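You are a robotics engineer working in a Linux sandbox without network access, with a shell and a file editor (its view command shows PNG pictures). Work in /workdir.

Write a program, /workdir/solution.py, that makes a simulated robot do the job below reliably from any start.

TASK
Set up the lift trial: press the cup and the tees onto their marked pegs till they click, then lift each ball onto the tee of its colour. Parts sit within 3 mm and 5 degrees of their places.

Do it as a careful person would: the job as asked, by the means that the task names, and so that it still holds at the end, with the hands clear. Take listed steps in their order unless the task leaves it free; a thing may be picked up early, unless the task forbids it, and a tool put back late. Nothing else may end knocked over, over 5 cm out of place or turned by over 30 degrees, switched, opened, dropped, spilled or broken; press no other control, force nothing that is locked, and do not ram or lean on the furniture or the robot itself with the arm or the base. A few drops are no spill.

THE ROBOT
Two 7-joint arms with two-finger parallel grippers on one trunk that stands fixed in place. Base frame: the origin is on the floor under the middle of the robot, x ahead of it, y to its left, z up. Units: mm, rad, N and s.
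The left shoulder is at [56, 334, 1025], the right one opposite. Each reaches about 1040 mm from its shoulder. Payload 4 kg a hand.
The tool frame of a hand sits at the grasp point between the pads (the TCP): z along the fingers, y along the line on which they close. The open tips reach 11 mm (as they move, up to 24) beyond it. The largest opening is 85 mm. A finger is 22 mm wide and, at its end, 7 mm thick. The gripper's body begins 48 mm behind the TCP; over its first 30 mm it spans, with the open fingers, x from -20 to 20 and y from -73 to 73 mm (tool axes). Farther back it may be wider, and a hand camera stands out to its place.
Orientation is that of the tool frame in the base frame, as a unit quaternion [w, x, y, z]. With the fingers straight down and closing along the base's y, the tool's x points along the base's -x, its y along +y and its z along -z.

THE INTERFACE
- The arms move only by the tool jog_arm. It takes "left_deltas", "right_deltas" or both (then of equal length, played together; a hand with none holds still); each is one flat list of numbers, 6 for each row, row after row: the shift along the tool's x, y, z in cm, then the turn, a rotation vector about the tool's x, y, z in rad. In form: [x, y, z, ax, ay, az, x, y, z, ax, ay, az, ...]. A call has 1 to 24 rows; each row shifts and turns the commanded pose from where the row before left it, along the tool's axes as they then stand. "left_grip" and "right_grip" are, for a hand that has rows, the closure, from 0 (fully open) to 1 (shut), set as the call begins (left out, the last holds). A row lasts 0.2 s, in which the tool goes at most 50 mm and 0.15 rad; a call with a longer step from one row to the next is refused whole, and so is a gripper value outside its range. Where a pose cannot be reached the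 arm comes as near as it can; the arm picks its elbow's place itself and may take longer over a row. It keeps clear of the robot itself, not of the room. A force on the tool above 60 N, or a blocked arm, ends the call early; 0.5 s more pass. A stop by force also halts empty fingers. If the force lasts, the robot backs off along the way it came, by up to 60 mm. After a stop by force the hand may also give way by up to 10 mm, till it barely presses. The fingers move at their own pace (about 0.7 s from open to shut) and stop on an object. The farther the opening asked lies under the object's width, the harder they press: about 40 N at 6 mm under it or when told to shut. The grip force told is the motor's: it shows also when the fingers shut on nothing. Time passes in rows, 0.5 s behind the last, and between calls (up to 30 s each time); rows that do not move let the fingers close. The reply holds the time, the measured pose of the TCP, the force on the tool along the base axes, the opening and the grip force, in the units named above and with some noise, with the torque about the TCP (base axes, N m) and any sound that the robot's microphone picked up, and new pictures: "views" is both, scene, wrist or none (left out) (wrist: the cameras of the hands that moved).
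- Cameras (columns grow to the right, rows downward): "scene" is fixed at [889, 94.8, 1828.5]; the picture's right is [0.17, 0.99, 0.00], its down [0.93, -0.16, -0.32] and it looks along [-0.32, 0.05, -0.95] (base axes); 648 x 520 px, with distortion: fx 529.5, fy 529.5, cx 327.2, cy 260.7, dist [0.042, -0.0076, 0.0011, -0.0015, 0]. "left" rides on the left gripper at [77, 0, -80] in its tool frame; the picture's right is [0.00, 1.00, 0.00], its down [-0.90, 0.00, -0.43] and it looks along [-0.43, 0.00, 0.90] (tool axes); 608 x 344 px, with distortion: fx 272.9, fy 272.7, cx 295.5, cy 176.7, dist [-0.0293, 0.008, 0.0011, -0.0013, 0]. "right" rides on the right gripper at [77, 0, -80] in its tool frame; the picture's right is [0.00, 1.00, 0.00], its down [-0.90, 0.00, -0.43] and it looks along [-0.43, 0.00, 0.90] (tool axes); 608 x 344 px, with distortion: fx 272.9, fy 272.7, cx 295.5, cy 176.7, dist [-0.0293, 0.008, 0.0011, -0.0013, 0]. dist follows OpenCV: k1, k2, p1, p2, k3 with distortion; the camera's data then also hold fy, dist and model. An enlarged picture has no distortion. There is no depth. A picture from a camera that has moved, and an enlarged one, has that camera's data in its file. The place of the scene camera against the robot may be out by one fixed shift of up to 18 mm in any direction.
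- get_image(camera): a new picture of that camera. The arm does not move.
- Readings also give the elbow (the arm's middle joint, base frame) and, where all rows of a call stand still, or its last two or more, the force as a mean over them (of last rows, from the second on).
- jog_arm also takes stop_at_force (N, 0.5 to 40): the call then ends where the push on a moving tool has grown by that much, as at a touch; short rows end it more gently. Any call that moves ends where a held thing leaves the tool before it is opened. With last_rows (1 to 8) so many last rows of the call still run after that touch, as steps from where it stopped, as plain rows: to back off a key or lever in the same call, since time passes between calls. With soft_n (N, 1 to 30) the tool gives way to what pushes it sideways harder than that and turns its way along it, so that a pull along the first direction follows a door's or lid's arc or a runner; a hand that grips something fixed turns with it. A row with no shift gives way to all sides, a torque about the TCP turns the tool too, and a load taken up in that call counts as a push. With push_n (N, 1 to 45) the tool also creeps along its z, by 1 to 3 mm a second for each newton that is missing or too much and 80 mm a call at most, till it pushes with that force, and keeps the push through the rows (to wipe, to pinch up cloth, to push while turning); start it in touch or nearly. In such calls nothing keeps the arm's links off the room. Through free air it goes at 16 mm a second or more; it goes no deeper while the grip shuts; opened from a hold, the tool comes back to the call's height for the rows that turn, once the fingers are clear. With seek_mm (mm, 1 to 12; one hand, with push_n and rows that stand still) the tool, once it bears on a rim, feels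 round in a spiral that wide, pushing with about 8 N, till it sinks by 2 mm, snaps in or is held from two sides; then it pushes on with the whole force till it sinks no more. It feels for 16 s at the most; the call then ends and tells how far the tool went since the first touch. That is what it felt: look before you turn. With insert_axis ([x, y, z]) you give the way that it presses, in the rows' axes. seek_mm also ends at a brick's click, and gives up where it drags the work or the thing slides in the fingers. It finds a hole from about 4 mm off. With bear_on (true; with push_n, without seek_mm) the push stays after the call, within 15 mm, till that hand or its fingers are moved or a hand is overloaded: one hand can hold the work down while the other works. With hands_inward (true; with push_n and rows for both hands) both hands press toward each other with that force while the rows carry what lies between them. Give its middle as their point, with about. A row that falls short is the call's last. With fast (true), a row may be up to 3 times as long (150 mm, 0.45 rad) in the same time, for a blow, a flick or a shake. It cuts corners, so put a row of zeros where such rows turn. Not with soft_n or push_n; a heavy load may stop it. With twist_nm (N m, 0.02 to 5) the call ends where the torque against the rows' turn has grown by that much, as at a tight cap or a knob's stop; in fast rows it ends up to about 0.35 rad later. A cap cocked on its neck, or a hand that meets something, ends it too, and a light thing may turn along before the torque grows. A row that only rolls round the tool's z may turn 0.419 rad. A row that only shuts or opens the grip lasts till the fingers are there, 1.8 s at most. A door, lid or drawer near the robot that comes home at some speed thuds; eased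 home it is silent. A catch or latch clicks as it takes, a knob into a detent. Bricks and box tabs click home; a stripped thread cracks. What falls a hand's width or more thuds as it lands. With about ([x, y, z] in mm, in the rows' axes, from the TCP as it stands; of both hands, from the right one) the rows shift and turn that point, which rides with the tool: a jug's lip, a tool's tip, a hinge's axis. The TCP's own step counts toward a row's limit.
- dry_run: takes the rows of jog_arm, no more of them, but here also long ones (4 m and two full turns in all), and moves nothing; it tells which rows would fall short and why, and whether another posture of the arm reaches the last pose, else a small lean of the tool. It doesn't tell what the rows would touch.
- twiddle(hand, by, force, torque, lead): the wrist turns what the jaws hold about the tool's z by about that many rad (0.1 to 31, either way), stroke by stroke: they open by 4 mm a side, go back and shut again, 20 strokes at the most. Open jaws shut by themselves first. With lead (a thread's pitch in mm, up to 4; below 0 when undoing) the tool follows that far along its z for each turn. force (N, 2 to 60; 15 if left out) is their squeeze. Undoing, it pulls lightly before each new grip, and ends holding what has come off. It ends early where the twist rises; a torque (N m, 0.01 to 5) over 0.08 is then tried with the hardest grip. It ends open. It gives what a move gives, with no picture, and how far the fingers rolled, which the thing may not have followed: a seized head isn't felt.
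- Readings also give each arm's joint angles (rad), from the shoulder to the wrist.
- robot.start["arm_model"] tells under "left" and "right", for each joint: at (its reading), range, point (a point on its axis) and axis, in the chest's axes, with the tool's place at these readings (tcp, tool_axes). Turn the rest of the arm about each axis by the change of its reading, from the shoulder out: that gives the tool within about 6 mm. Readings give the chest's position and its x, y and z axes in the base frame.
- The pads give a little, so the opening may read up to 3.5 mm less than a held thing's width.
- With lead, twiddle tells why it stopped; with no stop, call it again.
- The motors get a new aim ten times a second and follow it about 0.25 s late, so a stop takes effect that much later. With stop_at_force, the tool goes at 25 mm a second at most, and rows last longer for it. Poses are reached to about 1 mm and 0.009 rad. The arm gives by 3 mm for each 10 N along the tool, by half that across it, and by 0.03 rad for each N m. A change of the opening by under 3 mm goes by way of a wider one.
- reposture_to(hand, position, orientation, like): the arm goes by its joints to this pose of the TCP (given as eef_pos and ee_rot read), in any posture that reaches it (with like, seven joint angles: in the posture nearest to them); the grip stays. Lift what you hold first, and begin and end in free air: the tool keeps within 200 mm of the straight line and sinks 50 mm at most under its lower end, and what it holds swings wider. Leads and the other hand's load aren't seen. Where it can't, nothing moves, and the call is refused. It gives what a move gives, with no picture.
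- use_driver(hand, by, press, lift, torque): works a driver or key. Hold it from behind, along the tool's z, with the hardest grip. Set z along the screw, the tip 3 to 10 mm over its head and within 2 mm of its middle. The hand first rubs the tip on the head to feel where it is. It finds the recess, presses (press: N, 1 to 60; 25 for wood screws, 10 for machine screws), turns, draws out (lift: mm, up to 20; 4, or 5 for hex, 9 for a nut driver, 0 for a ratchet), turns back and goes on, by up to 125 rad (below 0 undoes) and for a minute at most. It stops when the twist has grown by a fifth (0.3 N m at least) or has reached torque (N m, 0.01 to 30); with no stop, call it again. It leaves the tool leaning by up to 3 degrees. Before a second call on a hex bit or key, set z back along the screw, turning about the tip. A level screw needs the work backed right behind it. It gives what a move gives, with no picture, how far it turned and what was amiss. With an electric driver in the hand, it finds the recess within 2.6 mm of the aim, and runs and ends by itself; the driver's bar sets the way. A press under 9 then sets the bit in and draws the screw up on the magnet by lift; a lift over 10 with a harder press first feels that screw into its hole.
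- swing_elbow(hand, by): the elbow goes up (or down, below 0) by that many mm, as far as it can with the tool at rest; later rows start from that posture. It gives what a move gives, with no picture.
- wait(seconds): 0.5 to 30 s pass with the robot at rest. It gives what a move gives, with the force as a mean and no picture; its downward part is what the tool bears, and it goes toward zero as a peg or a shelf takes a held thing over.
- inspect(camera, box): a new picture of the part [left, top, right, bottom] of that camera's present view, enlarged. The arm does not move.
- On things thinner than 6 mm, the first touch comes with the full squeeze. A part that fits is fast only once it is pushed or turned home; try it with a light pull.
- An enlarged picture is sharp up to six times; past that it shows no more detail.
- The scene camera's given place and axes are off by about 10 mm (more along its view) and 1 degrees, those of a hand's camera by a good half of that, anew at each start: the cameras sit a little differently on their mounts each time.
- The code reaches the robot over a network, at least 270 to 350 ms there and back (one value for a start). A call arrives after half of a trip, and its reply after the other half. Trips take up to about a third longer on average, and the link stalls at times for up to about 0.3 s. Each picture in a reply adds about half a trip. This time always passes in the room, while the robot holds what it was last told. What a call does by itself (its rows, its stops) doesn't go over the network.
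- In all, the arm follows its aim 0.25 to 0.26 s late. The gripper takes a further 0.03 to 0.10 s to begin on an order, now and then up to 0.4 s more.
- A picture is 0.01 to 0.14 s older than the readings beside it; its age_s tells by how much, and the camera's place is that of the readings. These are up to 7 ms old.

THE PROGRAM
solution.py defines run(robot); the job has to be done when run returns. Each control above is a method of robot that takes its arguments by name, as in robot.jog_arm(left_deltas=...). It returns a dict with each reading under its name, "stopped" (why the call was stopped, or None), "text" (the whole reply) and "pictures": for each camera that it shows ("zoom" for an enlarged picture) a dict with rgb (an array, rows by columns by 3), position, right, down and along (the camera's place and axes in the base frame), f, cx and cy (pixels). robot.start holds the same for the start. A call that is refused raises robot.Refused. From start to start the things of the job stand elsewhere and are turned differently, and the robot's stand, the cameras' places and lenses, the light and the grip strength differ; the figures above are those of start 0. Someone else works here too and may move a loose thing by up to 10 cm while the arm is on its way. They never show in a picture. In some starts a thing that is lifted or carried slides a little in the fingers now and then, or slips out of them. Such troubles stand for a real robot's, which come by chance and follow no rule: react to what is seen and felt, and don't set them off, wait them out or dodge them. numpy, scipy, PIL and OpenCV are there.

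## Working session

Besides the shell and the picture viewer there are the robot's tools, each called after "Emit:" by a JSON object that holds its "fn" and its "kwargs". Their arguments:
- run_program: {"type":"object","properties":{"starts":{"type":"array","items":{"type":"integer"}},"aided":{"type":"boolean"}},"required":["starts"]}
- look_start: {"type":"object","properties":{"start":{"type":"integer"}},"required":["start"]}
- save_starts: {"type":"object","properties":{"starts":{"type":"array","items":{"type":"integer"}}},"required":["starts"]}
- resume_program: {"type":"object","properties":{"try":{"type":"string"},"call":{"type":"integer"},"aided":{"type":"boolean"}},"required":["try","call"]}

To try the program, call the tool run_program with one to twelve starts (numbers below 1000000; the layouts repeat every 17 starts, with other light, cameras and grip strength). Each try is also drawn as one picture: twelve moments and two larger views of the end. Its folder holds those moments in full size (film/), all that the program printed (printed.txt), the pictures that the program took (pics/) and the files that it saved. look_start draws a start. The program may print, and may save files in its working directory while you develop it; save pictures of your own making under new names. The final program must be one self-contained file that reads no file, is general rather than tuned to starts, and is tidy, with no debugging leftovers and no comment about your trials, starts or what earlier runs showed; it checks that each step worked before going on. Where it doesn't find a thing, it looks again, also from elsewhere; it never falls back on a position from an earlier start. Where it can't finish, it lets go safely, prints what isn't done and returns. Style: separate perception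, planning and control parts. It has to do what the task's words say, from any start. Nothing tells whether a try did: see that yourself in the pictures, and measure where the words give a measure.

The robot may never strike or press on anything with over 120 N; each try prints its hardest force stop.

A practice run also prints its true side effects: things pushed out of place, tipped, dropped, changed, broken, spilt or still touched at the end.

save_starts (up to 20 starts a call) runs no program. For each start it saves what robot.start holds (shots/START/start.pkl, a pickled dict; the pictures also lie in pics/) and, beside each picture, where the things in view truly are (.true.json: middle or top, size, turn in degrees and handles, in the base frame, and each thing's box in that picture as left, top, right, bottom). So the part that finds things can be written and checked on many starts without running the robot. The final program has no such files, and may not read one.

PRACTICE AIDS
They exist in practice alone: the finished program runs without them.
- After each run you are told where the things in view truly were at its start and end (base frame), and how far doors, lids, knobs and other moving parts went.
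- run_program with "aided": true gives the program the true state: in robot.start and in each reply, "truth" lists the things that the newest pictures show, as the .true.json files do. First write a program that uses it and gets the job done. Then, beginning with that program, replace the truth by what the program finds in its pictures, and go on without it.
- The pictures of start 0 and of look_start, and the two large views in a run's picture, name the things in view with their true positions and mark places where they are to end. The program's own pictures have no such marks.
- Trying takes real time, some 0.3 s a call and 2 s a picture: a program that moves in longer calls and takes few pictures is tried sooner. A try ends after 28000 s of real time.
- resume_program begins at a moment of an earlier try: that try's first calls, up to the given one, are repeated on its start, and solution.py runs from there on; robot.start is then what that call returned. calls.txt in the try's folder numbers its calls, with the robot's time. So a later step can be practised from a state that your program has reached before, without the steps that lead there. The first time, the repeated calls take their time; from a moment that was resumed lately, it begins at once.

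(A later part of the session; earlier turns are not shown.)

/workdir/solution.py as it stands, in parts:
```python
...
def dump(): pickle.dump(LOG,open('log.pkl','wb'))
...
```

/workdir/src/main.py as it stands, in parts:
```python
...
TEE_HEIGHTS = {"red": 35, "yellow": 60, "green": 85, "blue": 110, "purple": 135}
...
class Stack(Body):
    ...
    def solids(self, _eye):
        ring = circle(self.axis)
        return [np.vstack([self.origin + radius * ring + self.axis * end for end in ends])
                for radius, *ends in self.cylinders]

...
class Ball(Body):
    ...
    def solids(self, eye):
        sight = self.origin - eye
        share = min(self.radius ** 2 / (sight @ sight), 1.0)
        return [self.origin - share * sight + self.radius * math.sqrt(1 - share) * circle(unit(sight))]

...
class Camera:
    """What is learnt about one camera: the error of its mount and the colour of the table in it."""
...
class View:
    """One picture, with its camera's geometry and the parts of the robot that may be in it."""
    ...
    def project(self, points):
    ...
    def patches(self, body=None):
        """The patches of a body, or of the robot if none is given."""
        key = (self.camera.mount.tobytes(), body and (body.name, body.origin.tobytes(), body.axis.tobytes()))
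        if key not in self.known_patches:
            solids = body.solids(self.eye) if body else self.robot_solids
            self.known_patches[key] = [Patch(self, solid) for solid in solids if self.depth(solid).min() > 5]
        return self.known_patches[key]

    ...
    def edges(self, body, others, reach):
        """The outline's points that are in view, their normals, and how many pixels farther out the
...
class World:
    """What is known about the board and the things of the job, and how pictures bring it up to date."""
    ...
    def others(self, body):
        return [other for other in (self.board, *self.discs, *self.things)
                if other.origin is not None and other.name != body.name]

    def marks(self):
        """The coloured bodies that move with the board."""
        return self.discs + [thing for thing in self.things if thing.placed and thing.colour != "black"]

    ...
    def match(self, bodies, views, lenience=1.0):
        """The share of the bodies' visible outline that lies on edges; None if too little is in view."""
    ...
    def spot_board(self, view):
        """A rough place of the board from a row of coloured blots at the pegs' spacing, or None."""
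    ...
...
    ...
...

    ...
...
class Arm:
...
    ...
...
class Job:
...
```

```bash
            height = self.table + self.board.thickness + self.tees[colour].placed * TEE_HEIGHTS[colour] / 2
            spots += [(PEG_PLACES[colour], view.cast(blob.mean(axis=0), height)[0, :2])
                      for blob in view.blobs(colour, 20, height, [])]
        best, best_votes = None, 3.0
        for (place_a, spot_a), (place_b, spot_b) in itertools.combinations(spots, 2):
            if place_a != place_b and abs(norm(spot_b - spot_a) / (place_b - place_a) - 1) < 0.15:
                axis = unit(spot_b - spot_a)
                origin = (spot_a + spot_b - (place_a + place_b) * axis) / 2
                votes = sum(1 / (1 + (norm(origin + place * axis - spot) / 10) ** 4) for place, spot in spots)
                if votes > best_votes:
                    origin = np.append(origin, self.table + self.board.thickness)
                    best, best_votes = self.board.at(origin, np.append(axis, 0)), votes
        return best

    def fit_board(self, views, slack=SLIDING, cameras=()):
        for reach in (10, 4, 2):
            board = self.board.moved(*self.fit(self.marks(), views, slack, self.board.middle,
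                                               cameras=cameras, reaches=[reach]))
            self.put_board(board.origin, board.axis)

    def find_board(self, views):
        """Finds the board anew; tells whether that worked, and leaves the old place if not."""
        before = self.board.origin, self.board.axis
        for board in filter(None, map(self.spot_board, views)):
            self.put_board(board.origin, board.axis)
            self.fit_board(views)
            if (self.match(self.marks(), views, 2) or 0) > FAIR_MATCH:
                return True
        if before[0] is not None:
            self.put_board(*before)
        return False

    def calibrate(self, hand_views, scene_view):
        """Corrects all cameras' mounts by the board's discs; tells whether the pictures then agree."""
        if not self.find_board(hand_views):
            return False
        self.fit_board(hand_views, LEVEL, list({view.camera: None for view in hand_views}))
        board = self.spot_board(scene_view)
        if board:
            scene_view.camera.mount[:3] += scene_view.told_axes.T @ (self.board.middle - board.middle)
        self.fit(self.discs, [scene_view], FIXED, self.board.middle, cameras=[scene_view.camera])
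        self.overview = scene_view
        return (self.match(self.discs, hand_views) or 0) > FAIR_MATCH

    def refine_scene_camera(self):
        known = [thing for thing in self.things if thing.origin is not None]
        self.fit(self.discs + known, [self.overview], FIXED, self.board.middle, cameras=[self.overview.camera])

    # The loose things

    def guesses(self, thing, views, lying):
        """Rough places of a thing: one for each blot of its colour, or several if it may be lying."""
        rise = thing.radius if lying else thing.height / 2
        for view in views:
            for blob in view.blobs(thing.colour, 0.7 * thing.width, self.table + rise, self.others(thing)):
                floor = self.floor(view.cast(blob.mean(axis=0), self.table + rise)[0])
                spots = view.cast(blob[::len(blob) // 300 + 1], floor + rise)
                middle = spots.mean(axis=0)
                if isinstance(thing, Ball):
                    yield thing.at(view.cast(blob.mean(axis=0), floor + rise + 7)[0])
                elif not lying:
                    yield thing.at(middle - rise * UP)
                else:
                    long_way = heading_of(np.linalg.svd(spots - middle, full_matrices=False)[2][0])
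                    for turn in range(0, 360, 45 if thing.height < 3 * thing.radius else 180):
                        axis = level_direction(long_way + turn)
                        yield thing.at(middle - axis * thing.height / 2, axis)

    def best_place(self, thing, views):
        """The best match for a thing in the pictures: its share, and a copy of the thing at that place."""
        best = (0, None)
        for lying in (False,) if isinstance(thing, Ball) else (False, True):
            guesses = [*self.guesses(thing, views, lying), *([] if lying else [self.at_goal(thing)])]
            guesses.sort(key=lambda guess: -(self.match([guess], views, 4) or 0))
            if thing.origin is not None and thing.upright != lying:
                guesses.insert(0, thing)
            for guess in guesses[:8 if lying else 4]:
                twin = self.settled(guess, views)
                best = max(best, (self.match([twin], views) or 0, twin), key=lambda pair: pair[0])
            if best[0] > 0.85:
                break
        return best

    def search(self, thing, views, to_beat=0.0):
        """Looks for a thing all over the pictures; tells whether it was found. What only the scene camera
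        shows, far from the thing's last place, is kept as a hint."""
        share, twin = self.best_place(thing, views)
        if share < max(FAIR_MATCH, to_beat):
            return False
        close_up = self.match([twin], [view for view in views if view.camera.on_hand])
        if close_up is None and (thing.origin is None or norm(twin.middle - thing.middle) > 130):
            thing.hint = twin.middle
            return False
        thing.take_place_of(twin)
        thing.placed = (thing.placed or isinstance(thing, Ball)) and self.is_at_goal(thing)
        return True

    def update(self, views, held=None):
        """Checks all that is known against new pictures, and finds again what has moved."""
        share = self.match(self.marks(), views, 2)
        if share is not None and share < FAIR_MATCH and not self.find_board(views) and share < NO_MATCH:
            self.board.hint = self.board.middle
            return
        for thing in self.things:
            if thing is held:
                continue
            if thing.origin is None:
                self.search(thing, views)
                continue
            share = self.match([thing], views)
            if share is None or share > FAIR_MATCH or self.search(thing, views, share + 0.1):
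                continue
            clicked = thing.placed and not isinstance(thing, Ball)
            if not clicked and (self.match([thing], views, 2) or 0) < NO_MATCH:
                thing.lose()

    def refine(self, thing, views):
        """Measures a loose thing closely; tells whether it is there."""
        twin = self.settled(thing, views)
        seen = (self.match([twin], views) or 0) > FAIR_MATCH
        if seen:
            thing.take_place_of(twin)
        return seen

    def refine_held(self, thing, view, tool_axes):
        """Measures how a thing sits in the fingers; tells whether it could be made out."""
        slack = IN_HAND[:3] + FIXED[3:] if isinstance(thing, Ball) else IN_HAND
        twin = thing.moved(*self.fit([thing], [view], slack, thing.grip_point, tool_axes, reaches=(10, 6, 3, 2)))
        seen = (self.match([twin], [view]) or 0) > FAIR_MATCH
        if seen:
            thing.take_place_of(twin)
        return seen


# ======================================================================================
# Planning: poses and routes that are in reach and keep clear of things
# ======================================================================================

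WRIST_SETBACK = 309  # from the wrist's joint to the grasp point
ARM_SPAN = (350, 715)  # from the shoulder to the wrist's joint
CAMERA_PLACE = np.array([77.0, 0.0, -80.0])
CAMERA_SIGHT = np.array([-0.43, 0.0, 0.90])
WORK_TILT = 30
UPRIGHT_TILTS = (10, 72)  # the tilts at which a hand may stand a thing up
TRAVEL_HEIGHT = 228  # over the table: the fingers pass over a ball on the tallest tee
HOVER = 50  # over a grasp: the fingers are above the thing
SPARE_OPENING = 13
LEAST_CLEARANCE, AMPLE_CLEARANCE = 1.5, 10


def make_pose(position, heading, tilt):
    return np.array([*position, heading, tilt], float)


def raised(pose, rise):
    return pose + (0, 0, rise, 0, 0)


def tool_axes(pose):
    ahead, tilt = level_direction(pose[3]), math.radians(pose[4])
    return np.column_stack([math.cos(tilt) * ahead + math.sin(tilt) * UP, (ahead[1], -ahead[0], 0),
                            math.sin(tilt) * ahead - math.cos(tilt) * UP])


def finger_reach(opening):
    """How far the fingertips stand beyond the grasp point."""
    return np.interp(opening, (28, 40, 56, 70, 85), (24, 22.5, 20, 16, 11))


def hand_boxes(opening):
    """Boxes round the half of a hand that has y > 0, in tool axes: lower and upper bounds of x, y and z."""
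    pad, tip = opening / 2, finger_reach(opening)
    return np.array([(-11, 11, pad, pad + 7, tip - 6, tip),
                     (-11, 11, pad, pad + 14, tip - 37, tip - 6),
                     (-19, 19, pad, pad + 20, tip - 50, tip - 36),
                     (-14, 14, pad, pad + 34, tip - 60, tip - 42),
                     (-15, 15, pad, pad / 2 + 55, tip - 80, tip - 55),
                     (-20, 20, 0, 71, tip - 104, tip - 72),
                     (-20, 20, 0, 42, -100, -48),
                     (-40, 40, 0, 40, -320, -100),
                     (-59, -35, 0, 22, -121, -81),
                     (35, 98, 0, 18, -125, -79),
                     (30, 82, 0, 52, -180, -135)], float).reshape(-1, 3, 2)


def hand_solids(pose_axes, position, opening):
    corners = [np.array(list(itertools.product(*box))) for box in hand_boxes(opening)]
    return [position + (box * (1, side, 1)) @ pose_axes.T for box in corners for side in (1, -1)]


def within_reach(shoulder, pose):
    """The pose, shifted on its level as far as the arm's length asks."""
    arm = pose[:3] - WRIST_SETBACK * tool_axes(pose)[:, 2] - shoulder
    length = np.clip(norm(arm), *ARM_SPAN)
    wanted = unit(arm[:2]) * math.sqrt(max(length ** 2 - arm[2] ** 2, 0))
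    return pose + (*(wanted - arm[:2]), 0, 0, 0)


def in_reach(shoulder, *poses):
    return all(norm(within_reach(shoulder, pose) - pose) < 0.1 for pose in poses)


def between(start, end, step, turn=8.0):
    """Poses after the start up to the end, at most a step and a turn (degrees) apart."""
    count = math.ceil(max(norm((end - start)[:3]) / step, norm((end - start)[3:]) / turn, 1))
    return [start + (end - start) * (index + 1) / count for index in range(count)]


def crossing(shoulder, start, end, step):
    return [within_reach(shoulder, pose) for pose in between(start, end, step)]


def high_route(shoulder, start, end, table):
    """Up, across above everything, and down."""
    ends = [within_reach(shoulder, raised(pose, max(table + TRAVEL_HEIGHT - pose[2], 0))) for pose in (start, end)]
    return [ends[0], *crossing(shoulder, *ends, 42), end]


def viewpoint(shoulder, target, turn, tilt, table):
    """A pose at travel height whose camera looks at the target, turned that far from the arm's line."""
    pose = make_pose(target, heading_of(target - shoulder) + turn, tilt)
    place, sight = tool_axes(pose) @ CAMERA_PLACE, tool_axes(pose) @ CAMERA_SIGHT
    pose[:3] += sight * (table + TRAVEL_HEIGHT + place[2] - target[2]) / sight[2] - place
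    return within_reach(shoulder, pose)


def lean_along(axis, heading):
    """How many degrees an axis leans from upright toward a heading."""
    return math.degrees(math.atan2(axis @ level_direction(heading), axis[2]))


def grasp_pose(thing, heading, tilt):
    """The pads on the thing's grip point, drawn back as far as the fingertips need."""
    pose = make_pose(thing.grip_point, heading, tilt)
    room = thing.grip_point[2] - thing.fingertip_floor - 2.5 - 11 * abs(math.sin(math.radians(tilt)))
    pose[:3] -= max(6, finger_reach(thing.width) - room / math.cos(math.radians(tilt))) * tool_axes(pose)[:, 2]
    return pose


def release_pose(hold, place, heading, lean=0):
    """The pose that puts the foot of a held thing (given in tool axes) on a place, with that lean."""
    tilt = math.degrees(math.atan2(hold.axis[0], -hold.axis[2])) - lean
    return make_pose(place - hold.moved(tool_axes(make_pose(place, heading, tilt)), 0).foot, heading, tilt)


class Planner:
    """Plans the handling of one thing by one arm, among all the other things."""

    def __init__(self, world, shoulder, thing):
        self.world, self.shoulder, self.thing = world, shoulder, thing
        self.obstacles = np.vstack([body.surface() for body in world.others(thing) if body not in world.discs])
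        self.opening = thing.width + SPARE_OPENING

    def clearance(self, pose, hold=None):
        """The gap from the hand, and from its load if given, to the nearest thing; 0 if it meets the table."""
        axes, boxes = tool_axes(pose), hand_boxes(self.opening)
        lowest = pose[2] + np.minimum(*(boxes * axes[2, :, None]).T).sum(axis=0).min()
        points = (self.obstacles - pose[:3]) @ axes
        folded = np.column_stack([points[:, 0], abs(points[:, 1]), points[:, 2]])
        folded = folded[folded[:, 1] < 100, None]
        gaps = norm(folded - np.clip(folded, boxes[..., 0], boxes[..., 1]), axis=2)
        gap = min(gaps.min(initial=AMPLE_CLEARANCE + 2), hold.distance(points).min() if hold else math.inf)
        return gap if lowest > self.world.table + LEAST_CLEARANCE else 0

    def merit(self, pose, hold=None):
        """How good a pose is for coming straight down to it and going straight up; None if it won't do."""
        if not in_reach(self.shoulder, pose, raised(pose, HOVER)):
            return None
        gap = min(self.clearance(raised(pose, rise), hold) for rise in (0, 20, 45, 75, 115))
        turn = abs(pose[3] - heading_of(pose[:3] - self.shoulder))
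        return gap - 0.03 * turn if gap > LEAST_CLEARANCE and turn < 150 else None

    def headings(self, place, most_turn=100):
        return heading_of(place - self.shoulder) + np.arange(-most_turn, most_turn + 1, 10)

    def grasps(self):
        """Merits and poses for taking the thing. A lying one is taken so that it can be stood up, if possible."""
        thing = self.thing
        if thing.upright:
            options = itertools.product(self.headings(thing.middle), (15, WORK_TILT, 45))
        else:
            options = itertools.product(heading_of(thing.axis) + np.arange(-360, 361, 180), range(-40, 41, 10))
        for heading, tilt in options:
            pose = grasp_pose(thing, heading, tilt)
            merit = self.merit(pose)
            if merit is not None:
                final_tilt = tilt + lean_along(thing.axis, heading)
                stands = UPRIGHT_TILTS[0] < final_tilt < UPRIGHT_TILTS[1]
                yield merit - (0.2 * abs(final_tilt - WORK_TILT) if stands else 30 + 0.1 * abs(tilt - WORK_TILT)), pose

    def releases(self, hold, place, lean=0, on_table=False):
        """Poses for putting the held thing on a place, the best first."""
        rated = []
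        for heading in self.headings(place, 140 if lean else 100):
            pose = release_pose(hold, place, heading, lean)
            merit = self.merit(pose, hold if on_table else None) if -45 < pose[4] < UPRIGHT_TILTS[1] else None
            if merit is not None and (not lean or self.can_be_stood_up(hold.moved(tool_axes(pose), pose[:3]))):
                rated.append((merit, pose))
        return [pose for _, pose in sorted(rated, key=lambda pair: -pair[0])]

    def can_be_stood_up(self, lying):
        bearing = heading_of(lying.middle - self.shoulder)
        pose = grasp_pose(lying, bearing + (heading_of(lying.axis) - bearing + 180) % 360 - 180, -WORK_TILT)
        return (self.merit(pose) or 0) > 3

    def set_downs(self, hold, near):
        """Poses for putting the held thing on bare table: standing, or else lying so that it can be stood up."""
        lying = math.copysign(90, hold.axis[0])
        for lean, radius in ((0, self.thing.radius + 30), (lying, self.thing.height / 2 + 20)):
            for spot in self.world.free_spots(near, radius)[:30]:
                yield from self.releases(hold, spot, lean, on_table=True)[:1]

    def is_open(self, route, hold):
        """Whether the hand and its load pass along a route with room to spare."""
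        return all(self.clearance(pose, hold) >= AMPLE_CLEARANCE
                   and hold.moved(tool_axes(pose), pose[:3]).foot[2] > self.world.table + 25 for pose in route)

    def stage(self, hold, release):
        """A pose short of the release, and as little above it as is clear, from which the hand's camera
        shows both the load and its place."""
        back = np.append(level_direction(release[3]) * (2.6 * self.thing.radius + 5), (0, 0))
        for rise in range(28, 230, 15):
            stage = raised(release - back, rise)
            if self.is_open([stage, *between(stage, raised(release, rise), 15)], hold):
                break
        return stage

    def low_route(self, hold, start, end):
        """Up, across as low as is clear, and down."""
        for rise in range(25, 260, 15):
            top = raised(start, rise)
            route = [top, *crossing(self.shoulder, top, raised(end, max(top[2] - end[2], 0)), 20)]
            if self.is_open(route, hold):
                break
        return route + [end]


# ======================================================================================
# Control: moving an arm and its gripper, and checking what comes of it
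# ======================================================================================

FULL_OPENING = 85
MOST_ROWS = 24
STILL = [0.0] * 6
EMPTY_STEP, LOADED_STEP = 45, 22  # mm a row
PRESS_FORCE, TOUCH_FORCE, PULL_FORCE, BUMP_FORCE = 25, 2.5, 3, 8


class Setback(Exception):
    """A step did not work out; the job looks again and tries anew."""


class Arm:
    """One arm with its gripper and what that holds."""

    def __init__(self, robot, side):
        self.robot, self.side = robot, side
        model = robot.start["arm_model"][side]
        self.shoulder = np.array(robot.start["chest position"]) + (*model["point"][0][:2], 0)
        self.roll_sense = -np.sign(np.dot(model["axis"][6], model["tool_axes"][2]))
        self.park_pose = make_pose(self.shoulder + (440, np.sign(self.shoulder[1]) * 100, 0), 0, WORK_TILT)
        self.load = self.hold = None  # the held thing, and a copy of it in tool axes
        self.read(robot.start)

    def read(self, reply):
        self.position = np.array(reply[f"{self.side}_eef_pos"], float)
        self.axes = Rotation.from_quat(np.roll(reply[f"{self.side}_ee_rot"], -1)).as_matrix()
        self.gap = reply[f"{self.side}_finger_gap"]
        self.elbow = np.array(reply[f"{self.side}_elbow"], float)
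        roll = self.roll_sense * math.degrees(reply[f"{self.side}_joint angles"][6])
        about = heading_of(self.position - self.shoulder) + roll
        heading = about + (heading_of(self.axes[:, 1]) + 90 - about + 180) % 360 - 180
        self.pose = make_pose(self.position, heading, math.degrees(math.atan2(self.axes[2, 0], -self.axes[2, 2])))

    def solids(self):
        """Convex solids that enclose the hand and the arm's links."""
        joints = self.shoulder, self.elbow, self.position - WRIST_SETBACK * self.axes[:, 2]
        knob = 72 * np.vstack([circle(axis, 8) for axis in np.eye(3)])
        links = [np.vstack([joints[index] + knob, joints[index + 1] + knob]) for index in (0, 1)]
        return links + hand_solids(self.axes, self.position, self.gap)

    def rows(self, poses):
        """The rows of jog_arm that lead through the poses."""
        rows, position, axes = [], self.position, self.axes
        for pose in poses:
            turn = Rotation.from_matrix(axes.T @ tool_axes(pose)).as_rotvec()
            rows.append([*(axes.T @ (pose[:3] - position) / 10), *turn])
            position, axes = pose[:3], tool_axes(pose)
        return rows

    def deltas(self, rows):
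        return {f"{self.side}_deltas": [float(value) for row in rows for value in row]}

    def jog(self, rows, opening=None, **options):
        if opening is not None:
            options[f"{self.side}_grip"] = 1 - opening / FULL_OPENING
        try:
            reply = self.robot.jog_arm(**self.deltas(rows), **options)
        except self.robot.Refused as refusal:
            raise Setback(f"a move was refused: {refusal}") from refusal
        self.read(reply)
        if self.load:
            self.load.take_place_of(self.hold.moved(self.axes, self.position))
            if self.gap < self.load.width - 7 or "left the tool" in (reply["stopped"] or ""):
                lost, self.load = self.load, None
                lost.lose()
                raise Setback(f"the {lost.name} slipped out of the fingers")
        return reply

    def can_follow(self, route):
        picks = np.unique(np.linspace(0, len(route) - 1, MOST_ROWS).round().astype(int))
        try:
            return "short" not in self.robot.dry_run(**self.deltas(self.rows([route[i] for i in picks])))["text"]
        except self.robot.Refused:
            return False

    def follow(self, route, opening=None, **options):
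        """Moves through the poses, with a rest before the last leg."""
        poses = [self.pose]
        for index, pose in enumerate(route):
            last_leg = index and index == len(route) - 1 and norm(pose - poses[-1]) > 1
            poses += poses[-1:] * bool(last_leg) + between(poses[-1], pose, LOADED_STEP if self.load else EMPTY_STEP)
        rows = self.rows(poses[1:])
        for first in range(0, len(rows), MOST_ROWS):
            stopped = self.jog(rows[first:first + MOST_ROWS], opening, **options)["stopped"]
            if stopped:
                raise Setback(f"the {self.side} hand was stopped: {stopped}")
        if norm(self.position - route[-1][:3]) > 12:
            raise Setback(f"the {self.side} hand fell short")

    def trim(self, pose, tolerance):
        """Shifts the hand till its grasp point, or the foot of its load, is where the pose would have it."""
        point = self.hold.origin if self.load else np.zeros(3)
        for _ in range(4):
            error = pose[:3] + tool_axes(pose) @ point - self.position - self.axes @ point
            if norm(error) < tolerance:
                break
            self.jog([[*(self.axes.T @ error / 10), 0, 0, 0], STILL])

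    def creep(self, rise, force):
        """Goes slowly up or down; tells whether it met that force on the way."""
        count = min(math.ceil(abs(rise) / 1.5), MOST_ROWS)
        row = [*(self.axes[2] * rise / count / 10), 0, 0, 0]
        return bool(self.jog([row] * count, stop_at_force=force)["stopped"])

    def press(self, seek):
        """Feels for the peg and presses the load down on it; tells whether it clicked."""
        reply = self.jog([STILL] * 4, push_n=PRESS_FORCE, seek_mm=seek, insert_axis=list(map(float, -self.axes[2])))
        return any(sound in str(reply.get("heard")) for sound in ("snap", "click"))

    def note_hold(self):
        self.hold = self.load.moved(self.axes.T, -self.axes.T @ self.position)

    def grip(self, thing):
        self.jog([STILL], opening=0)
        if abs(self.gap - thing.width) > 4:
            self.jog([STILL], opening=min(max(self.gap, thing.width) + SPARE_OPENING, FULL_OPENING))
            raise Setback(f"the fingers did not close on the {thing.name} as they should")
        self.load = thing
        self.note_hold()
        off_middle = self.hold.grip_point[1]
        self.hold.origin = self.hold.origin - (0, off_middle, 0)

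    def release(self):
        """Opens the fingers and lifts them off the thing."""
        thing, self.load = self.load, None
        self.jog([STILL], opening=thing.width + SPARE_OPENING)
        self.follow([raised(self.pose, HOVER)])


# ======================================================================================
# The job
# ======================================================================================

CALIBRATION_LOOKS = ((0, 15), (45, 35), (0, 50), (-45, 35))  # turn and tilt
SEARCH_PLACES = ((700, 0), (700, -300), (700, 300), (850, 300), (850, 0), (850, -300), (700, -520), (700, 520))
ROUNDS, ATTEMPTS, DRY_RUNS = 3, 6, 8


class Job:
    """The steps of the task, their checks, and what to do when one fails."""

    def __init__(self, robot):
        self.robot = robot
        self.arms = [Arm(robot, side) for side in ("right", "left")]
        self.cameras = {name: Camera(name) for name in ("right", "left", "scene")}
        self.world = World()
        self.working = None  # the arm that is not parked
        self.given_up = set()  # things that a search of the whole table did not show

    def do(self):
        world = self.world
        self.survey()
        for _ in range(ROUNDS):
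            for part in world.parts:
                self.persist(part)
            if all(part.placed for part in world.parts):
                for ball in world.balls:
                    self.persist(ball)
            self.guarded(self.review)
            if not self.undone():
                break

    def undone(self):
        return [thing.name for thing in self.world.things if not thing.placed]

    def persist(self, thing):
        for _ in range(ATTEMPTS):
            if thing.placed or thing.name in self.given_up:
                break
            self.guarded(self.put_in_place, thing)

    def guarded(self, step, *arguments):
        """Does a step; after a setback it frees the hand and lets things come to rest."""
        try:
            step(*arguments)
        except Setback as setback:
            print(f"Setback: {setback}.")
            self.free_hand()
            self.robot.wait(seconds=1.5)

    # Getting about

    def use(self, arm):
        if self.working not in (arm, None):
            self.park(self.working)
        self.working = arm

    def travel(self, arm, pose, opening):
        self.use(arm)
        route = high_route(arm.shoulder, arm.pose, pose, self.world.table)
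        if route[0][2] > arm.position[2] + 15:
            arm.follow(route[:1])
        arm.follow(route[1:], opening)

    def park(self, arm):
        self.travel(arm, arm.park_pose, FULL_OPENING)
        self.working = None

    def arm_for(self, place):
        return min(self.arms, key=lambda arm: norm(place - arm.shoulder) - 120 * (arm is self.working))

    def first_possible(self, options):
        """The first of some (arm, route, ...) whose route the arm can follow, or None."""
        return next((option for option in itertools.islice(options, DRY_RUNS) if option[0].can_follow(option[1])), None)

    # Looking

    def view(self, name):
        solids = [solid for arm in self.arms for solid in arm.solids()]
        return View(self.robot.get_image(camera=name)["pictures"][name], self.cameras[name], solids)

    def look_at(self, arm, place, looks):
        views = []
        for turn, tilt in looks:
            self.travel(arm, viewpoint(arm.shoulder, place, turn, tilt, self.world.table), FULL_OPENING)
            views.append(self.view(arm.side))
        return views

    def search_places(self, hint):
        places = [np.array([x, y, self.world.table]) for x, y in SEARCH_PLACES]
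        return places if hint is None else [hint] + sorted(places, key=lambda place: norm(place - hint))

    def survey(self):
        """Finds the board, corrects the cameras by it, and finds the things of the job."""
        world = self.world
        for arm in self.arms:
            self.park(arm)
        board = world.spot_board(self.view("scene"))
        for place in self.search_places(board and board.middle):
            views = []
            for arm in reversed(self.arms):
                views += self.look_at(arm, place, CALIBRATION_LOOKS)
                self.park(arm)
            if world.calibrate(views, self.view("scene")):
                world.update(views + [world.overview])
                world.refine_scene_camera()
                return
        raise Setback("the board was not found")

    def hunt(self, body):
        """Looks for a lost body where it was last seen and then all over the table; tells whether it was found."""
        world = self.world
        if self.working:
            self.park(self.working)
        if body is not world.board:
            world.update([self.view("scene")])
        for place in self.search_places(body.hint):
            views = self.look_at(self.arm_for(place), place, ((-25, 25), (25, 40))) + [self.view("scene")]
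            if body is world.board and world.find_board(views):
                body.hint = None
            world.update(views)
            if body.hint is None if body is world.board else body.origin is not None:
                return True
        return False

    def account_for_all(self):
        """Makes sure that nothing is unaccounted for before a hand goes down among the things."""
        if self.world.board.hint is not None and not self.hunt(self.world.board):
            raise Setback("the board was not found again")
        for thing in self.world.things:
            if thing.origin is None and thing.name not in self.given_up and not self.hunt(thing):
                print(f"The {thing.name} is nowhere on the table.")
                self.given_up.add(thing.name)

    def review(self):
        """Looks over the work from two sides, and then with the hands out of the way."""
        world = self.world
        self.given_up.clear()
        views = self.look_at(self.arm_for(world.board.middle), world.board.middle, ((20, 40), (-10, 55)))
        self.park(self.working)
        world.update(views + [self.view("scene")])

    # Handling

    def put_in_place(self, thing):
        self.account_for_all()
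        if thing.placed or thing.origin is None:
            return
        arm = self.pick(thing)
        if not self.world.is_at_goal(thing) and not self.carry(arm):
            self.set_down(arm)
        elif isinstance(thing, Ball):
            self.seat_ball(arm)
        else:
            self.click_home(arm)

    def grasp_options(self, thing):
        """Ways to take a thing, the best first; a grasp from which the arm can reach the goal counts for more."""
        rated = []
        for arm in self.arms:
            planner = Planner(self.world, arm.shoulder, thing)
            for merit, pose in sorted(planner.grasps(), key=lambda pair: -pair[0])[:DRY_RUNS // 2]:
                hold = thing.moved(tool_axes(pose).T, -tool_axes(pose).T @ pose[:3])
                merit += 15 * bool(planner.releases(hold, self.world.goal(thing))) + 2 * (arm is self.working)
                route = high_route(arm.shoulder, arm.pose, raised(pose, HOVER), self.world.table) + [pose]
                rated.append((merit, (arm, route)))
        return (option for _, option in sorted(rated, key=lambda pair: -pair[0]))

    def pick(self, thing):
        """Takes a thing, looking at it from above and again between the fingers."""
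        option = self.first_possible(self.grasp_options(thing))
        if not option:
            self.world.update(self.look_at(self.arm_for(thing.middle), thing.middle, ((-25, 25), (25, 40))))
            raise Setback(f"there is no way to take the {thing.name}")
        arm, (*_, hover, grasp) = option
        self.travel(arm, hover, thing.width + SPARE_OPENING)
        grasp = self.check_grasp(arm, thing, grasp, [self.view(arm.side), self.view("scene")])
        arm.trim(raised(grasp, HOVER), 1.5)
        arm.follow([grasp], stop_at_force=BUMP_FORCE)
        arm.trim(grasp, 1.5)
        arm.trim(self.check_grasp(arm, thing, grasp, [self.view(arm.side)]), 1.5)
        arm.grip(thing)
        return arm

    def check_grasp(self, arm, thing, grasp, views):
        """The grasp, corrected by new pictures; a setback if they show that it no longer holds."""
        world, expected = self.world, thing.at(thing.origin, thing.axis)
        world.update(views)
        if thing.origin is None or not world.refine(thing, views[:1]):
            if thing.origin is not None:
                thing.lose()
            raise Setback(f"the {thing.name} is not seen where it was")
        if norm(thing.grip_point - expected.grip_point) > 12 or thing.axis @ expected.axis < 0.95:
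            raise Setback(f"the {thing.name} has moved")
        veer = 0 if thing.upright else (heading_of(thing.axis) - grasp[3] + 90) % 180 - 90
        grasp = grasp_pose(thing, grasp[3] + veer, grasp[4])
        if Planner(world, arm.shoulder, thing).clearance(grasp) < LEAST_CLEARANCE / 2:
            raise Setback(f"something is in the way of the {thing.name}")
        return grasp

    def carry(self, arm):
        """Brings the load just short of its goal and measures both; tells whether there was a way."""
        world, thing = self.world, arm.load
        planner = Planner(world, arm.shoulder, thing)
        option = self.first_possible(
            (arm, planner.low_route(arm.hold, arm.pose, planner.stage(arm.hold, release)) + [release])
            for release in planner.releases(arm.hold, world.goal(thing)))
        if option:
            arm.follow(option[1][:-1])
            self.measure_for_release(arm)
        return bool(option)

    def measure_for_release(self, arm):
        world, thing = self.world, arm.load
        goal = world.goal(thing)
        views = [self.view(arm.side), self.view("scene")]
        if not world.refine_held(thing, views[0], arm.axes):
            raise Setback(f"the {thing.name} does not sit in the fingers as it should")
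        arm.note_hold()
        world.update(views, held=thing)
        if world.board.hint is None:
            world.fit_board(views[:1])
        if world.board.hint is not None or norm(world.goal(thing) - goal) > 8:
            raise Setback("the board has moved")

    def line_up(self, arm, place, rise, lean=0):
        """Brings the foot of the load exactly that far over a place."""
        pose = raised(release_pose(arm.hold, place, arm.pose[3], lean), rise)
        over = raised(pose, max(arm.position[2] - pose[2], 0))
        arm.follow([over])
        arm.trim(over, 2.5)
        arm.follow([pose], stop_at_force=BUMP_FORCE)
        arm.trim(pose, 0.8)

    def click_home(self, arm):
        """Presses a part onto its peg. It is home if it is down on the board and has clicked or resists a pull."""
        world, part = self.world, arm.load
        for seek in (4, 7, 10):
            if not world.is_at_goal(part):
                self.line_up(arm, world.goal(part), PEG_HEIGHT + 3)
            clicked = arm.press(seek)
            down = part.origin[2] < world.goal(part)[2] + PEG_HEIGHT / 2
            if down and (clicked or arm.creep(5, PULL_FORCE)):
                part.placed = True
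                part.take_place_of(world.at_goal(part))
                arm.release()
                return
            print(f"The {part.name} did not click.")
            release = release_pose(arm.hold, world.goal(part), arm.pose[3])
            stage = Planner(world, arm.shoulder, part).stage(arm.hold, release)
            arm.follow([raised(arm.pose, stage[2] - arm.position[2])], stop_at_force=BUMP_FORCE)
            arm.follow([stage])
            self.measure_for_release(arm)
        raise Setback(f"the {part.name} does not go onto its peg")

    def seat_ball(self, arm):
        """Lowers a ball till its tee bears it, lets go, and looks whether it stays."""
        world, ball = self.world, arm.load
        self.line_up(arm, world.goal(ball), 5)
        if not arm.creep(-11, TOUCH_FORCE):
            raise Setback(f"the {ball.name} did not meet its tee")
        ball.placed = True
        ball.take_place_of(world.at_goal(ball))
        arm.release()
        world.update([self.view(arm.side)])

    def set_down(self, arm):
        """Puts the load on bare table, to be taken anew."""
        planner = Planner(self.world, arm.shoulder, arm.load)
        option = self.first_possible(
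            (arm, planner.low_route(arm.hold, arm.pose, raised(release, 25)) + [release])
            for release in planner.set_downs(arm.hold, arm.load.middle))
        if not option:
            raise Setback(f"there is no free place for the {arm.load.name}")
        arm.follow(option[1][:-1])
        self.lower_and_release(arm)

    def lower_and_release(self, arm):
        thing = arm.load
        while not arm.creep(-30, TOUCH_FORCE) and thing.foot[2] > self.world.table - 10:
            pass
        try:
            arm.release()
        finally:
            thing.lose()

    def free_hand(self):
        """Leaves the working hand empty and above the things, as gently as can be done."""
        arm = self.working
        for way in (self.set_down, self.lower_and_release):
            if arm and arm.load:
                try:
                    way(arm)
                except Setback as setback:
                    print(f"Setback: {setback}.")
        if arm and arm.position[2] < self.world.table + TRAVEL_HEIGHT - HOVER:
            try:
                arm.follow([within_reach(arm.shoulder, raised(arm.pose, HOVER))])
            except Setback as setback:
                print(f"Setback: {setback}.")


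def run(robot):
    job = Job(robot)
    job.guarded(job.do)
    if job.working:
        job.guarded(job.park, job.working)
    undone = job.undone()
    print("Not in place: " + ", ".join(undone) + "." if undone else "The lift trial is set up.")
E
python3 -c "import ast;ast.parse(open('src/main.py').read())"; wc -l src/main.py; df -h /workdir | tail -1
```

```text
1311 src/main.py
/dev/vda        252G  1.7G   80G   3% /
```

```bash
cd /workdir; cat > dev/trace.py <<'E'


# ---------------- development add-on (not part of the final program) ----------------
import pickle as _pk, time as _tm, traceback as _tb, builtins as _bi
_T={'calls':[],'views':[],'events':[],'truth':{},'time':0.0}
_out=[]
def _log(*a): _out.append(f"[{len(_T['calls']):3d} t={_T['time']:5.1f}] "+' '.join(str(x) for x in a))
def print(*a): _log('PRINT',*a); _bi.print(f"[{len(_T['calls'])}]",*a)
def _note(r):
    if 'time' in r: _T['time']=r['time']
    tr=r.get('truth')
    if not tr: return
    balls=[t for t in tr if t['name']=='practice ball']
    if len(balls)==5:
        for c,t in zip(TEE_HEIGHTS,balls): _T['truth'][c+' ball']=t
    else:
        for c in TEE_HEIGHTS: _T['truth'].pop(c+' ball',None)
    for t in tr:
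        if t['name'].endswith('tee'): _T['truth'][t['name']]=t
        if t['name']=='catch cup': _T['truth']['cup']=t
        if t['name']=='trial board': _T['truth']['board']=t
def _err(b):
    if b.origin is None: return b.name+':?'
    t=_T['truth'].get(b.name)
    if not t: return f"{b.name}:{np.round(b.middle,1).tolist()}"+('' if b.upright else f" axis {np.round(b.axis,2).tolist()}")
    return f"{b.name}:{np.round(b.middle-t['centre'],1).tolist()}"+('' if b.upright and (t['tilt']<1 or 'ball' in b.name) else f" axis {np.round(b.axis,2).tolist()} true tilt {t['tilt']}")
class _Proxy:
    def __init__(s,r): s._r=r; s.start=r.start; s.Refused=r.Refused; _note(r.start)
    def __getattr__(s,n):
        def f(**k):
            r=getattr(s._r,n)(**k); _note(r)
            if n!='dry_run' or True: _T['calls'].append((n,k,{a:b for a,b in r.items() if a!='pictures'}))
            std=('time','left_','right_','chest','left joints','right joints')
            ex=[l for l in r['text'].split('\n') if not l.startswith(std)]
            if n=='jog_arm':
                side='left' if 'left_deltas' in k else 'right'
                o={a:(round(b,2) if isinstance(b,float) else b) for a,b in k.items() if not a.endswith(('deltas','axis'))}
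                _log('jog',side,len(k[side+'_deltas'])//6,o,r[side+'_eef_pos'],'gap',r[side+'_finger_gap'],'F',r[side+'_wrist_force'],*[e[:110] for e in ex])
            elif n=='dry_run' and 'short' in r['text']: _log(n,r['text'][:160])
            elif r.get('heard'): _log(n,'heard',r['heard'])
            return r
        return f
def _state(w): return {b.name:(b.origin,b.axis,b.placed,b.hint) for b in (w.board,*w.discs,*w.things)}
_vi=View.__init__
def _vinit(s,pic,cam,solids):
    _vi(s,pic,cam,solids); s.id=len(_T['views'])
    _T['views'].append(dict(pic={a:b for a,b in pic.items() if a!='rgb'},cam=cam.name,solids=solids,whites=list(cam.whites),truth=dict(_T['truth']),call=len(_T['calls'])))
    _T.setdefault('cams',{})[cam.name]=cam
View.__init__=_vinit
def _wrap(name,report):
    f=getattr(World,name)
    def g(w,*a,**k):
        enc=lambda x: ('view',x.id) if isinstance(x,View) else ('body',x.name) if isinstance(x,Body) else [enc(y) for y in x] if isinstance(x,list) else ('cam',x.name) if isinstance(x,Camera) else x
        ev=dict(name=name,args=[enc(x) for x in a],kw={p:enc(q) for p,q in k.items()},state=_state(w),table=w.table,mounts={n:c.mount.copy() for n,c in _T['cams'].items()},truth=dict(_T['truth']),call=len(_T['calls']))
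        _T['events'].append(ev); n=len(_T['events'])-1; t0=_tm.process_time()
        r=f(w,*a,**k); _log(f"ev{n} {name} {r} {_tm.process_time()-t0:.1f}s",report(w,ev,*a,**k)); return r
    setattr(World,name,g)
def _changed(w,ev,*a,**k):
    return ' '.join(_err(b) for b in w.things if b.origin is not ev['state'][b.name][0] and not (b.placed and ev['state'][b.name][2]))
def _m(w,bs,vs):
    m=w.match(bs,vs); return 'None' if m is None else f'{m:.2f}'
_wrap('update',lambda w,ev,vs,**k:_changed(w,ev)+' | board '+_m(w,w.marks(),vs)+' | '+' '.join(_m(w,[b],vs) if b.origin is not None else '?' for b in w.things))
_wrap('refine',lambda w,ev,t,vs:_err(t)+' match '+_m(w,[t],vs)+f" moved {np.round(t.origin-ev['state'][t.name][0],1).tolist()}")
_wrap('refine_held',lambda w,ev,t,v,ax:_err(t)+' match '+_m(w,[t],[v])+f" moved {np.round(ax.T@(t.origin-ev['state'][t.name][0]),1).tolist()} axis {np.round(t.axis,3).tolist()}")
_wrap('calibrate',lambda w,ev,vs,sv:(f"{_err(w.board)} table {w.table:.1f} match {_m(w,w.discs,vs)} {_m(w,w.discs,[sv])} "+' '.join(f"{n} {np.round(c.mount[:3],1).tolist()}{np.round(c.mount[3:],4).tolist()}" for n,c in _T['cams'].items())) if w.board.origin is not None else '')
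_wrap('fit_board',lambda w,ev,vs,*a,**k:f"moved {np.round(w.board.middle-(ev['state']['board'][0]+150*ev['state']['board'][1]),1).tolist()}")
_pp=Job.put_in_place
def _pp2(j,t): _log('=====',t.name); _pp(j,t)
Job.put_in_place=_pp2
_run=run
def run(robot):
    try: _run(_Proxy(robot))
    except BaseException: _log(_tb.format_exc()); raise
    finally:
        _log('cpu',_tm.process_time()); _T.pop('cams',None)
        open('trace.txt','w').write('\n'.join(_out)+'\n'); _pk.dump(_T,open('trace.pkl','wb'))
E
cat > dev/build.sh <<'E'
#!/bin/bash
cd /workdir; cat src/main.py "$@" > solution.py; python3 -c "import ast;ast.parse(open('solution.py').read())"
E
chmod +x dev/build.sh
cat > dev/off0.py <<'E'
import sys,pickle,time; sys.path.insert(0,'src')
from main import *
import main
np.set_printoptions(precision=2,suppress=True,linewidth=200)
S=pickle.load(open('shots/0/start.pkl','rb'))
class R: start=S
arms=[Arm(R,s) for s in ('right','left')]
print([a.pose for a in arms],[a.shoulder for a in arms])
cams={n:Camera(n) for n in ('right','left','scene')}
L=pickle.load(open('runs/004_start0/log.pkl','rb'))
sc=View(S['pictures']['scene'],cams['scene'],[s for a in arms for s in a.solids()])
views=[]
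for r in L:
    if 'right_eef_pos' in r:
        for a in arms: a.read(r)
    if 'right' in r['pictures'] and len(views)<5:
        views.append(View(r['pictures']['right'],cams['right'],[s for a in arms for s in a.solids()])); print(arms[0].pose)
w=World(); b=w.spot_board(sc); print(b.middle,b.axis)
t=time.time(); print(w.calibrate(views,sc),time.time()-t); print(w.board.middle,w.table,cams['right'].mount*[1,1,1,100,100,100],cams['scene'].mount*[1,1,1,100,100,100],w.match(w.discs,views),w.match(w.discs,[sc]))
t=time.time(); w.update(views+[sc]); print(time.time()-t); w.refine_scene_camera(); print(cams['scene'].mount*[1,1,1,100,100,100])
for x in w.things: print(x.name,None if x.origin is None else (x.middle,x.axis,[round(w.match([x],[v]) or -1,2) for v in views+[sc]]))
sys.path.insert(0,'dev'); from draw import draw
cv2.imwrite('v/o.png',draw(w,views+[sc],2)[...,::-1])
E
cat > dev/draw.py <<'E'
import numpy as np,cv2
def rgb_of(v): return np.clip(cv2.cvtColor(cv2.merge([v.hue,v.saturation,v.value]),cv2.COLOR_HSV2RGB)*215,0,255).astype(np.uint8)
def one(w,v,z=1,bodies=None,crop=None):
    im=cv2.resize(rgb_of(v),None,fx=z,fy=z,interpolation=cv2.INTER_CUBIC)
    P=lambda p:np.round((np.clip(p,-3000,3000)+.5)*z-.5).astype(np.int32)
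    for p in v.patches(): cv2.polylines(im,[P(p.pixels)],True,(0,200,255),1)
    for b in bodies or (*w.discs,*w.things):
        if b.origin is None: continue
        pts,n,off=v.edges(b,w.others(b),3)
        if not len(pts): continue
        px=v.project(pts)
        for p,o,nn in zip(px,off,n):
            x,y=P(p); im[y:y+max(1,z//2),x:x+max(1,z//2)]=(255,0,255) if np.isnan(o) else (0,255,0) if abs(o)<1.5 else (255,255,0)
    if crop: im=im[crop[1]*z:crop[3]*z,crop[0]*z:crop[2]*z]
    return im
def draw(w,views,cols,z=1,**k):
    ims=[one(w,v,z,**k) for v in views]; H=max(i.shape[0] for i in ims); W=max(i.shape[1] for i in ims)
    M=np.zeros((H*((len(ims)+cols-1)//cols),W*cols,3),np.uint8)
    for k,i in enumerate(ims): M[k//cols*H:k//cols*H+i.shape[0],k%cols*W:k%cols*W+i.shape[1]]=i
    return M
E
python3 dev/off0.py
```

```text
[array([ 443. , -123. , 1071.9,  180. ,    0. ]), array([385.8, 672.6, 974.8, 180. ,   0. ])] [array([  60. , -329.9, 1024.9]), array([  60. ,  330.1, 1024.9])]
[658.1  -39.4  930.4   19.69  29.9 ]
[678.3   39.6  930.4   60.07  35.12]
[660.3  -99.9  930.6  -24.88  35.  ]
[639.2  -39.1  960.3   19.83  55.14]
[ 601.   -121.    929.9    59.69   10.16]
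[735.02  11.43 741.3 ] [ 0.01 -1.    0.  ]
True 1.2918663024902344
[745.57   6.71 741.94] 730.6446163320104 [ 4.3  -0.08 -3.22  0.5   0.41 -0.25] [-0.96  5.01  4.28 -0.8   0.14  0.97] 0.9959685308225605 0.9995448316956685
32.479443073272705
[-7.74  0.35  4.09 -1.26  0.79  0.96]
red ball (array([764.8 , 347.26, 764.17]), array([0., 0., 1.]), [np.float64(0.98), -1, -1, np.float64(0.92), -1, np.float64(0.95)])
yellow ball (array([708.75, 312.65, 765.38]), array([0., 0., 1.]), [np.float64(0.99), np.float64(0.98), -1, np.float64(0.97), -1, np.float64(0.96)])
green ball (array([761.36, 407.02, 763.78]), array([0., 0., 1.]), [-1, -1, -1, np.float64(0.93), -1, np.float64(0.93)])
blue ball (array([705.7 , 374.26, 762.84]), array([0., 0., 1.]), [-1, -1, -1, np.float64(0.88), -1, np.float64(0.85)])
purple ball (array([769.43, 289.44, 762.29]), array([0., 0., 1.]), [np.float64(0.95), np.float64(0.93), -1, np.float64(0.92), -1, np.float64(0.82)])
cup (array([ 602.09, -185.22,  763.26]), array([0., 0., 1.]), [np.float64(0.96), -1, np.float64(0.49), -1, np.float64(0.7), np.float64(0.79)])
red tee (array([654.39,   5.87, 748.2 ]), array([0., 0., 1.]), [np.float64(0.99), np.float64(0.99), np.float64(0.99), np.float64(0.99), np.float64(0.99), np.float64(1.0)])
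yellow tee (array([644.96, 111.7 , 760.53]), array([0., 0., 1.]), [np.float64(0.98), np.float64(0.99), -1, -1, -1, np.float64(1.0)])
green tee (array([590.26,   6.41, 772.82]), array([0., 0., 1.]), [np.float64(0.97), np.float64(0.98), np.float64(0.97), np.float64(0.99), np.float64(0.96), np.float64(0.99)])
blue tee (array([ 763.98, -241.09,  784.95]), array([0., 0., 1.]), [np.float64(0.96), -1, np.float64(0.96), np.float64(0.96), np.float64(0.95), np.float64(0.97)])
purple tee (array([ 695.3 , -318.43,  797.4 ]), array([0., 0., 1.]), [np.float64(0.97), -1, np.float64(0.95), -1, np.float64(0.98), np.float64(0.96)])
```

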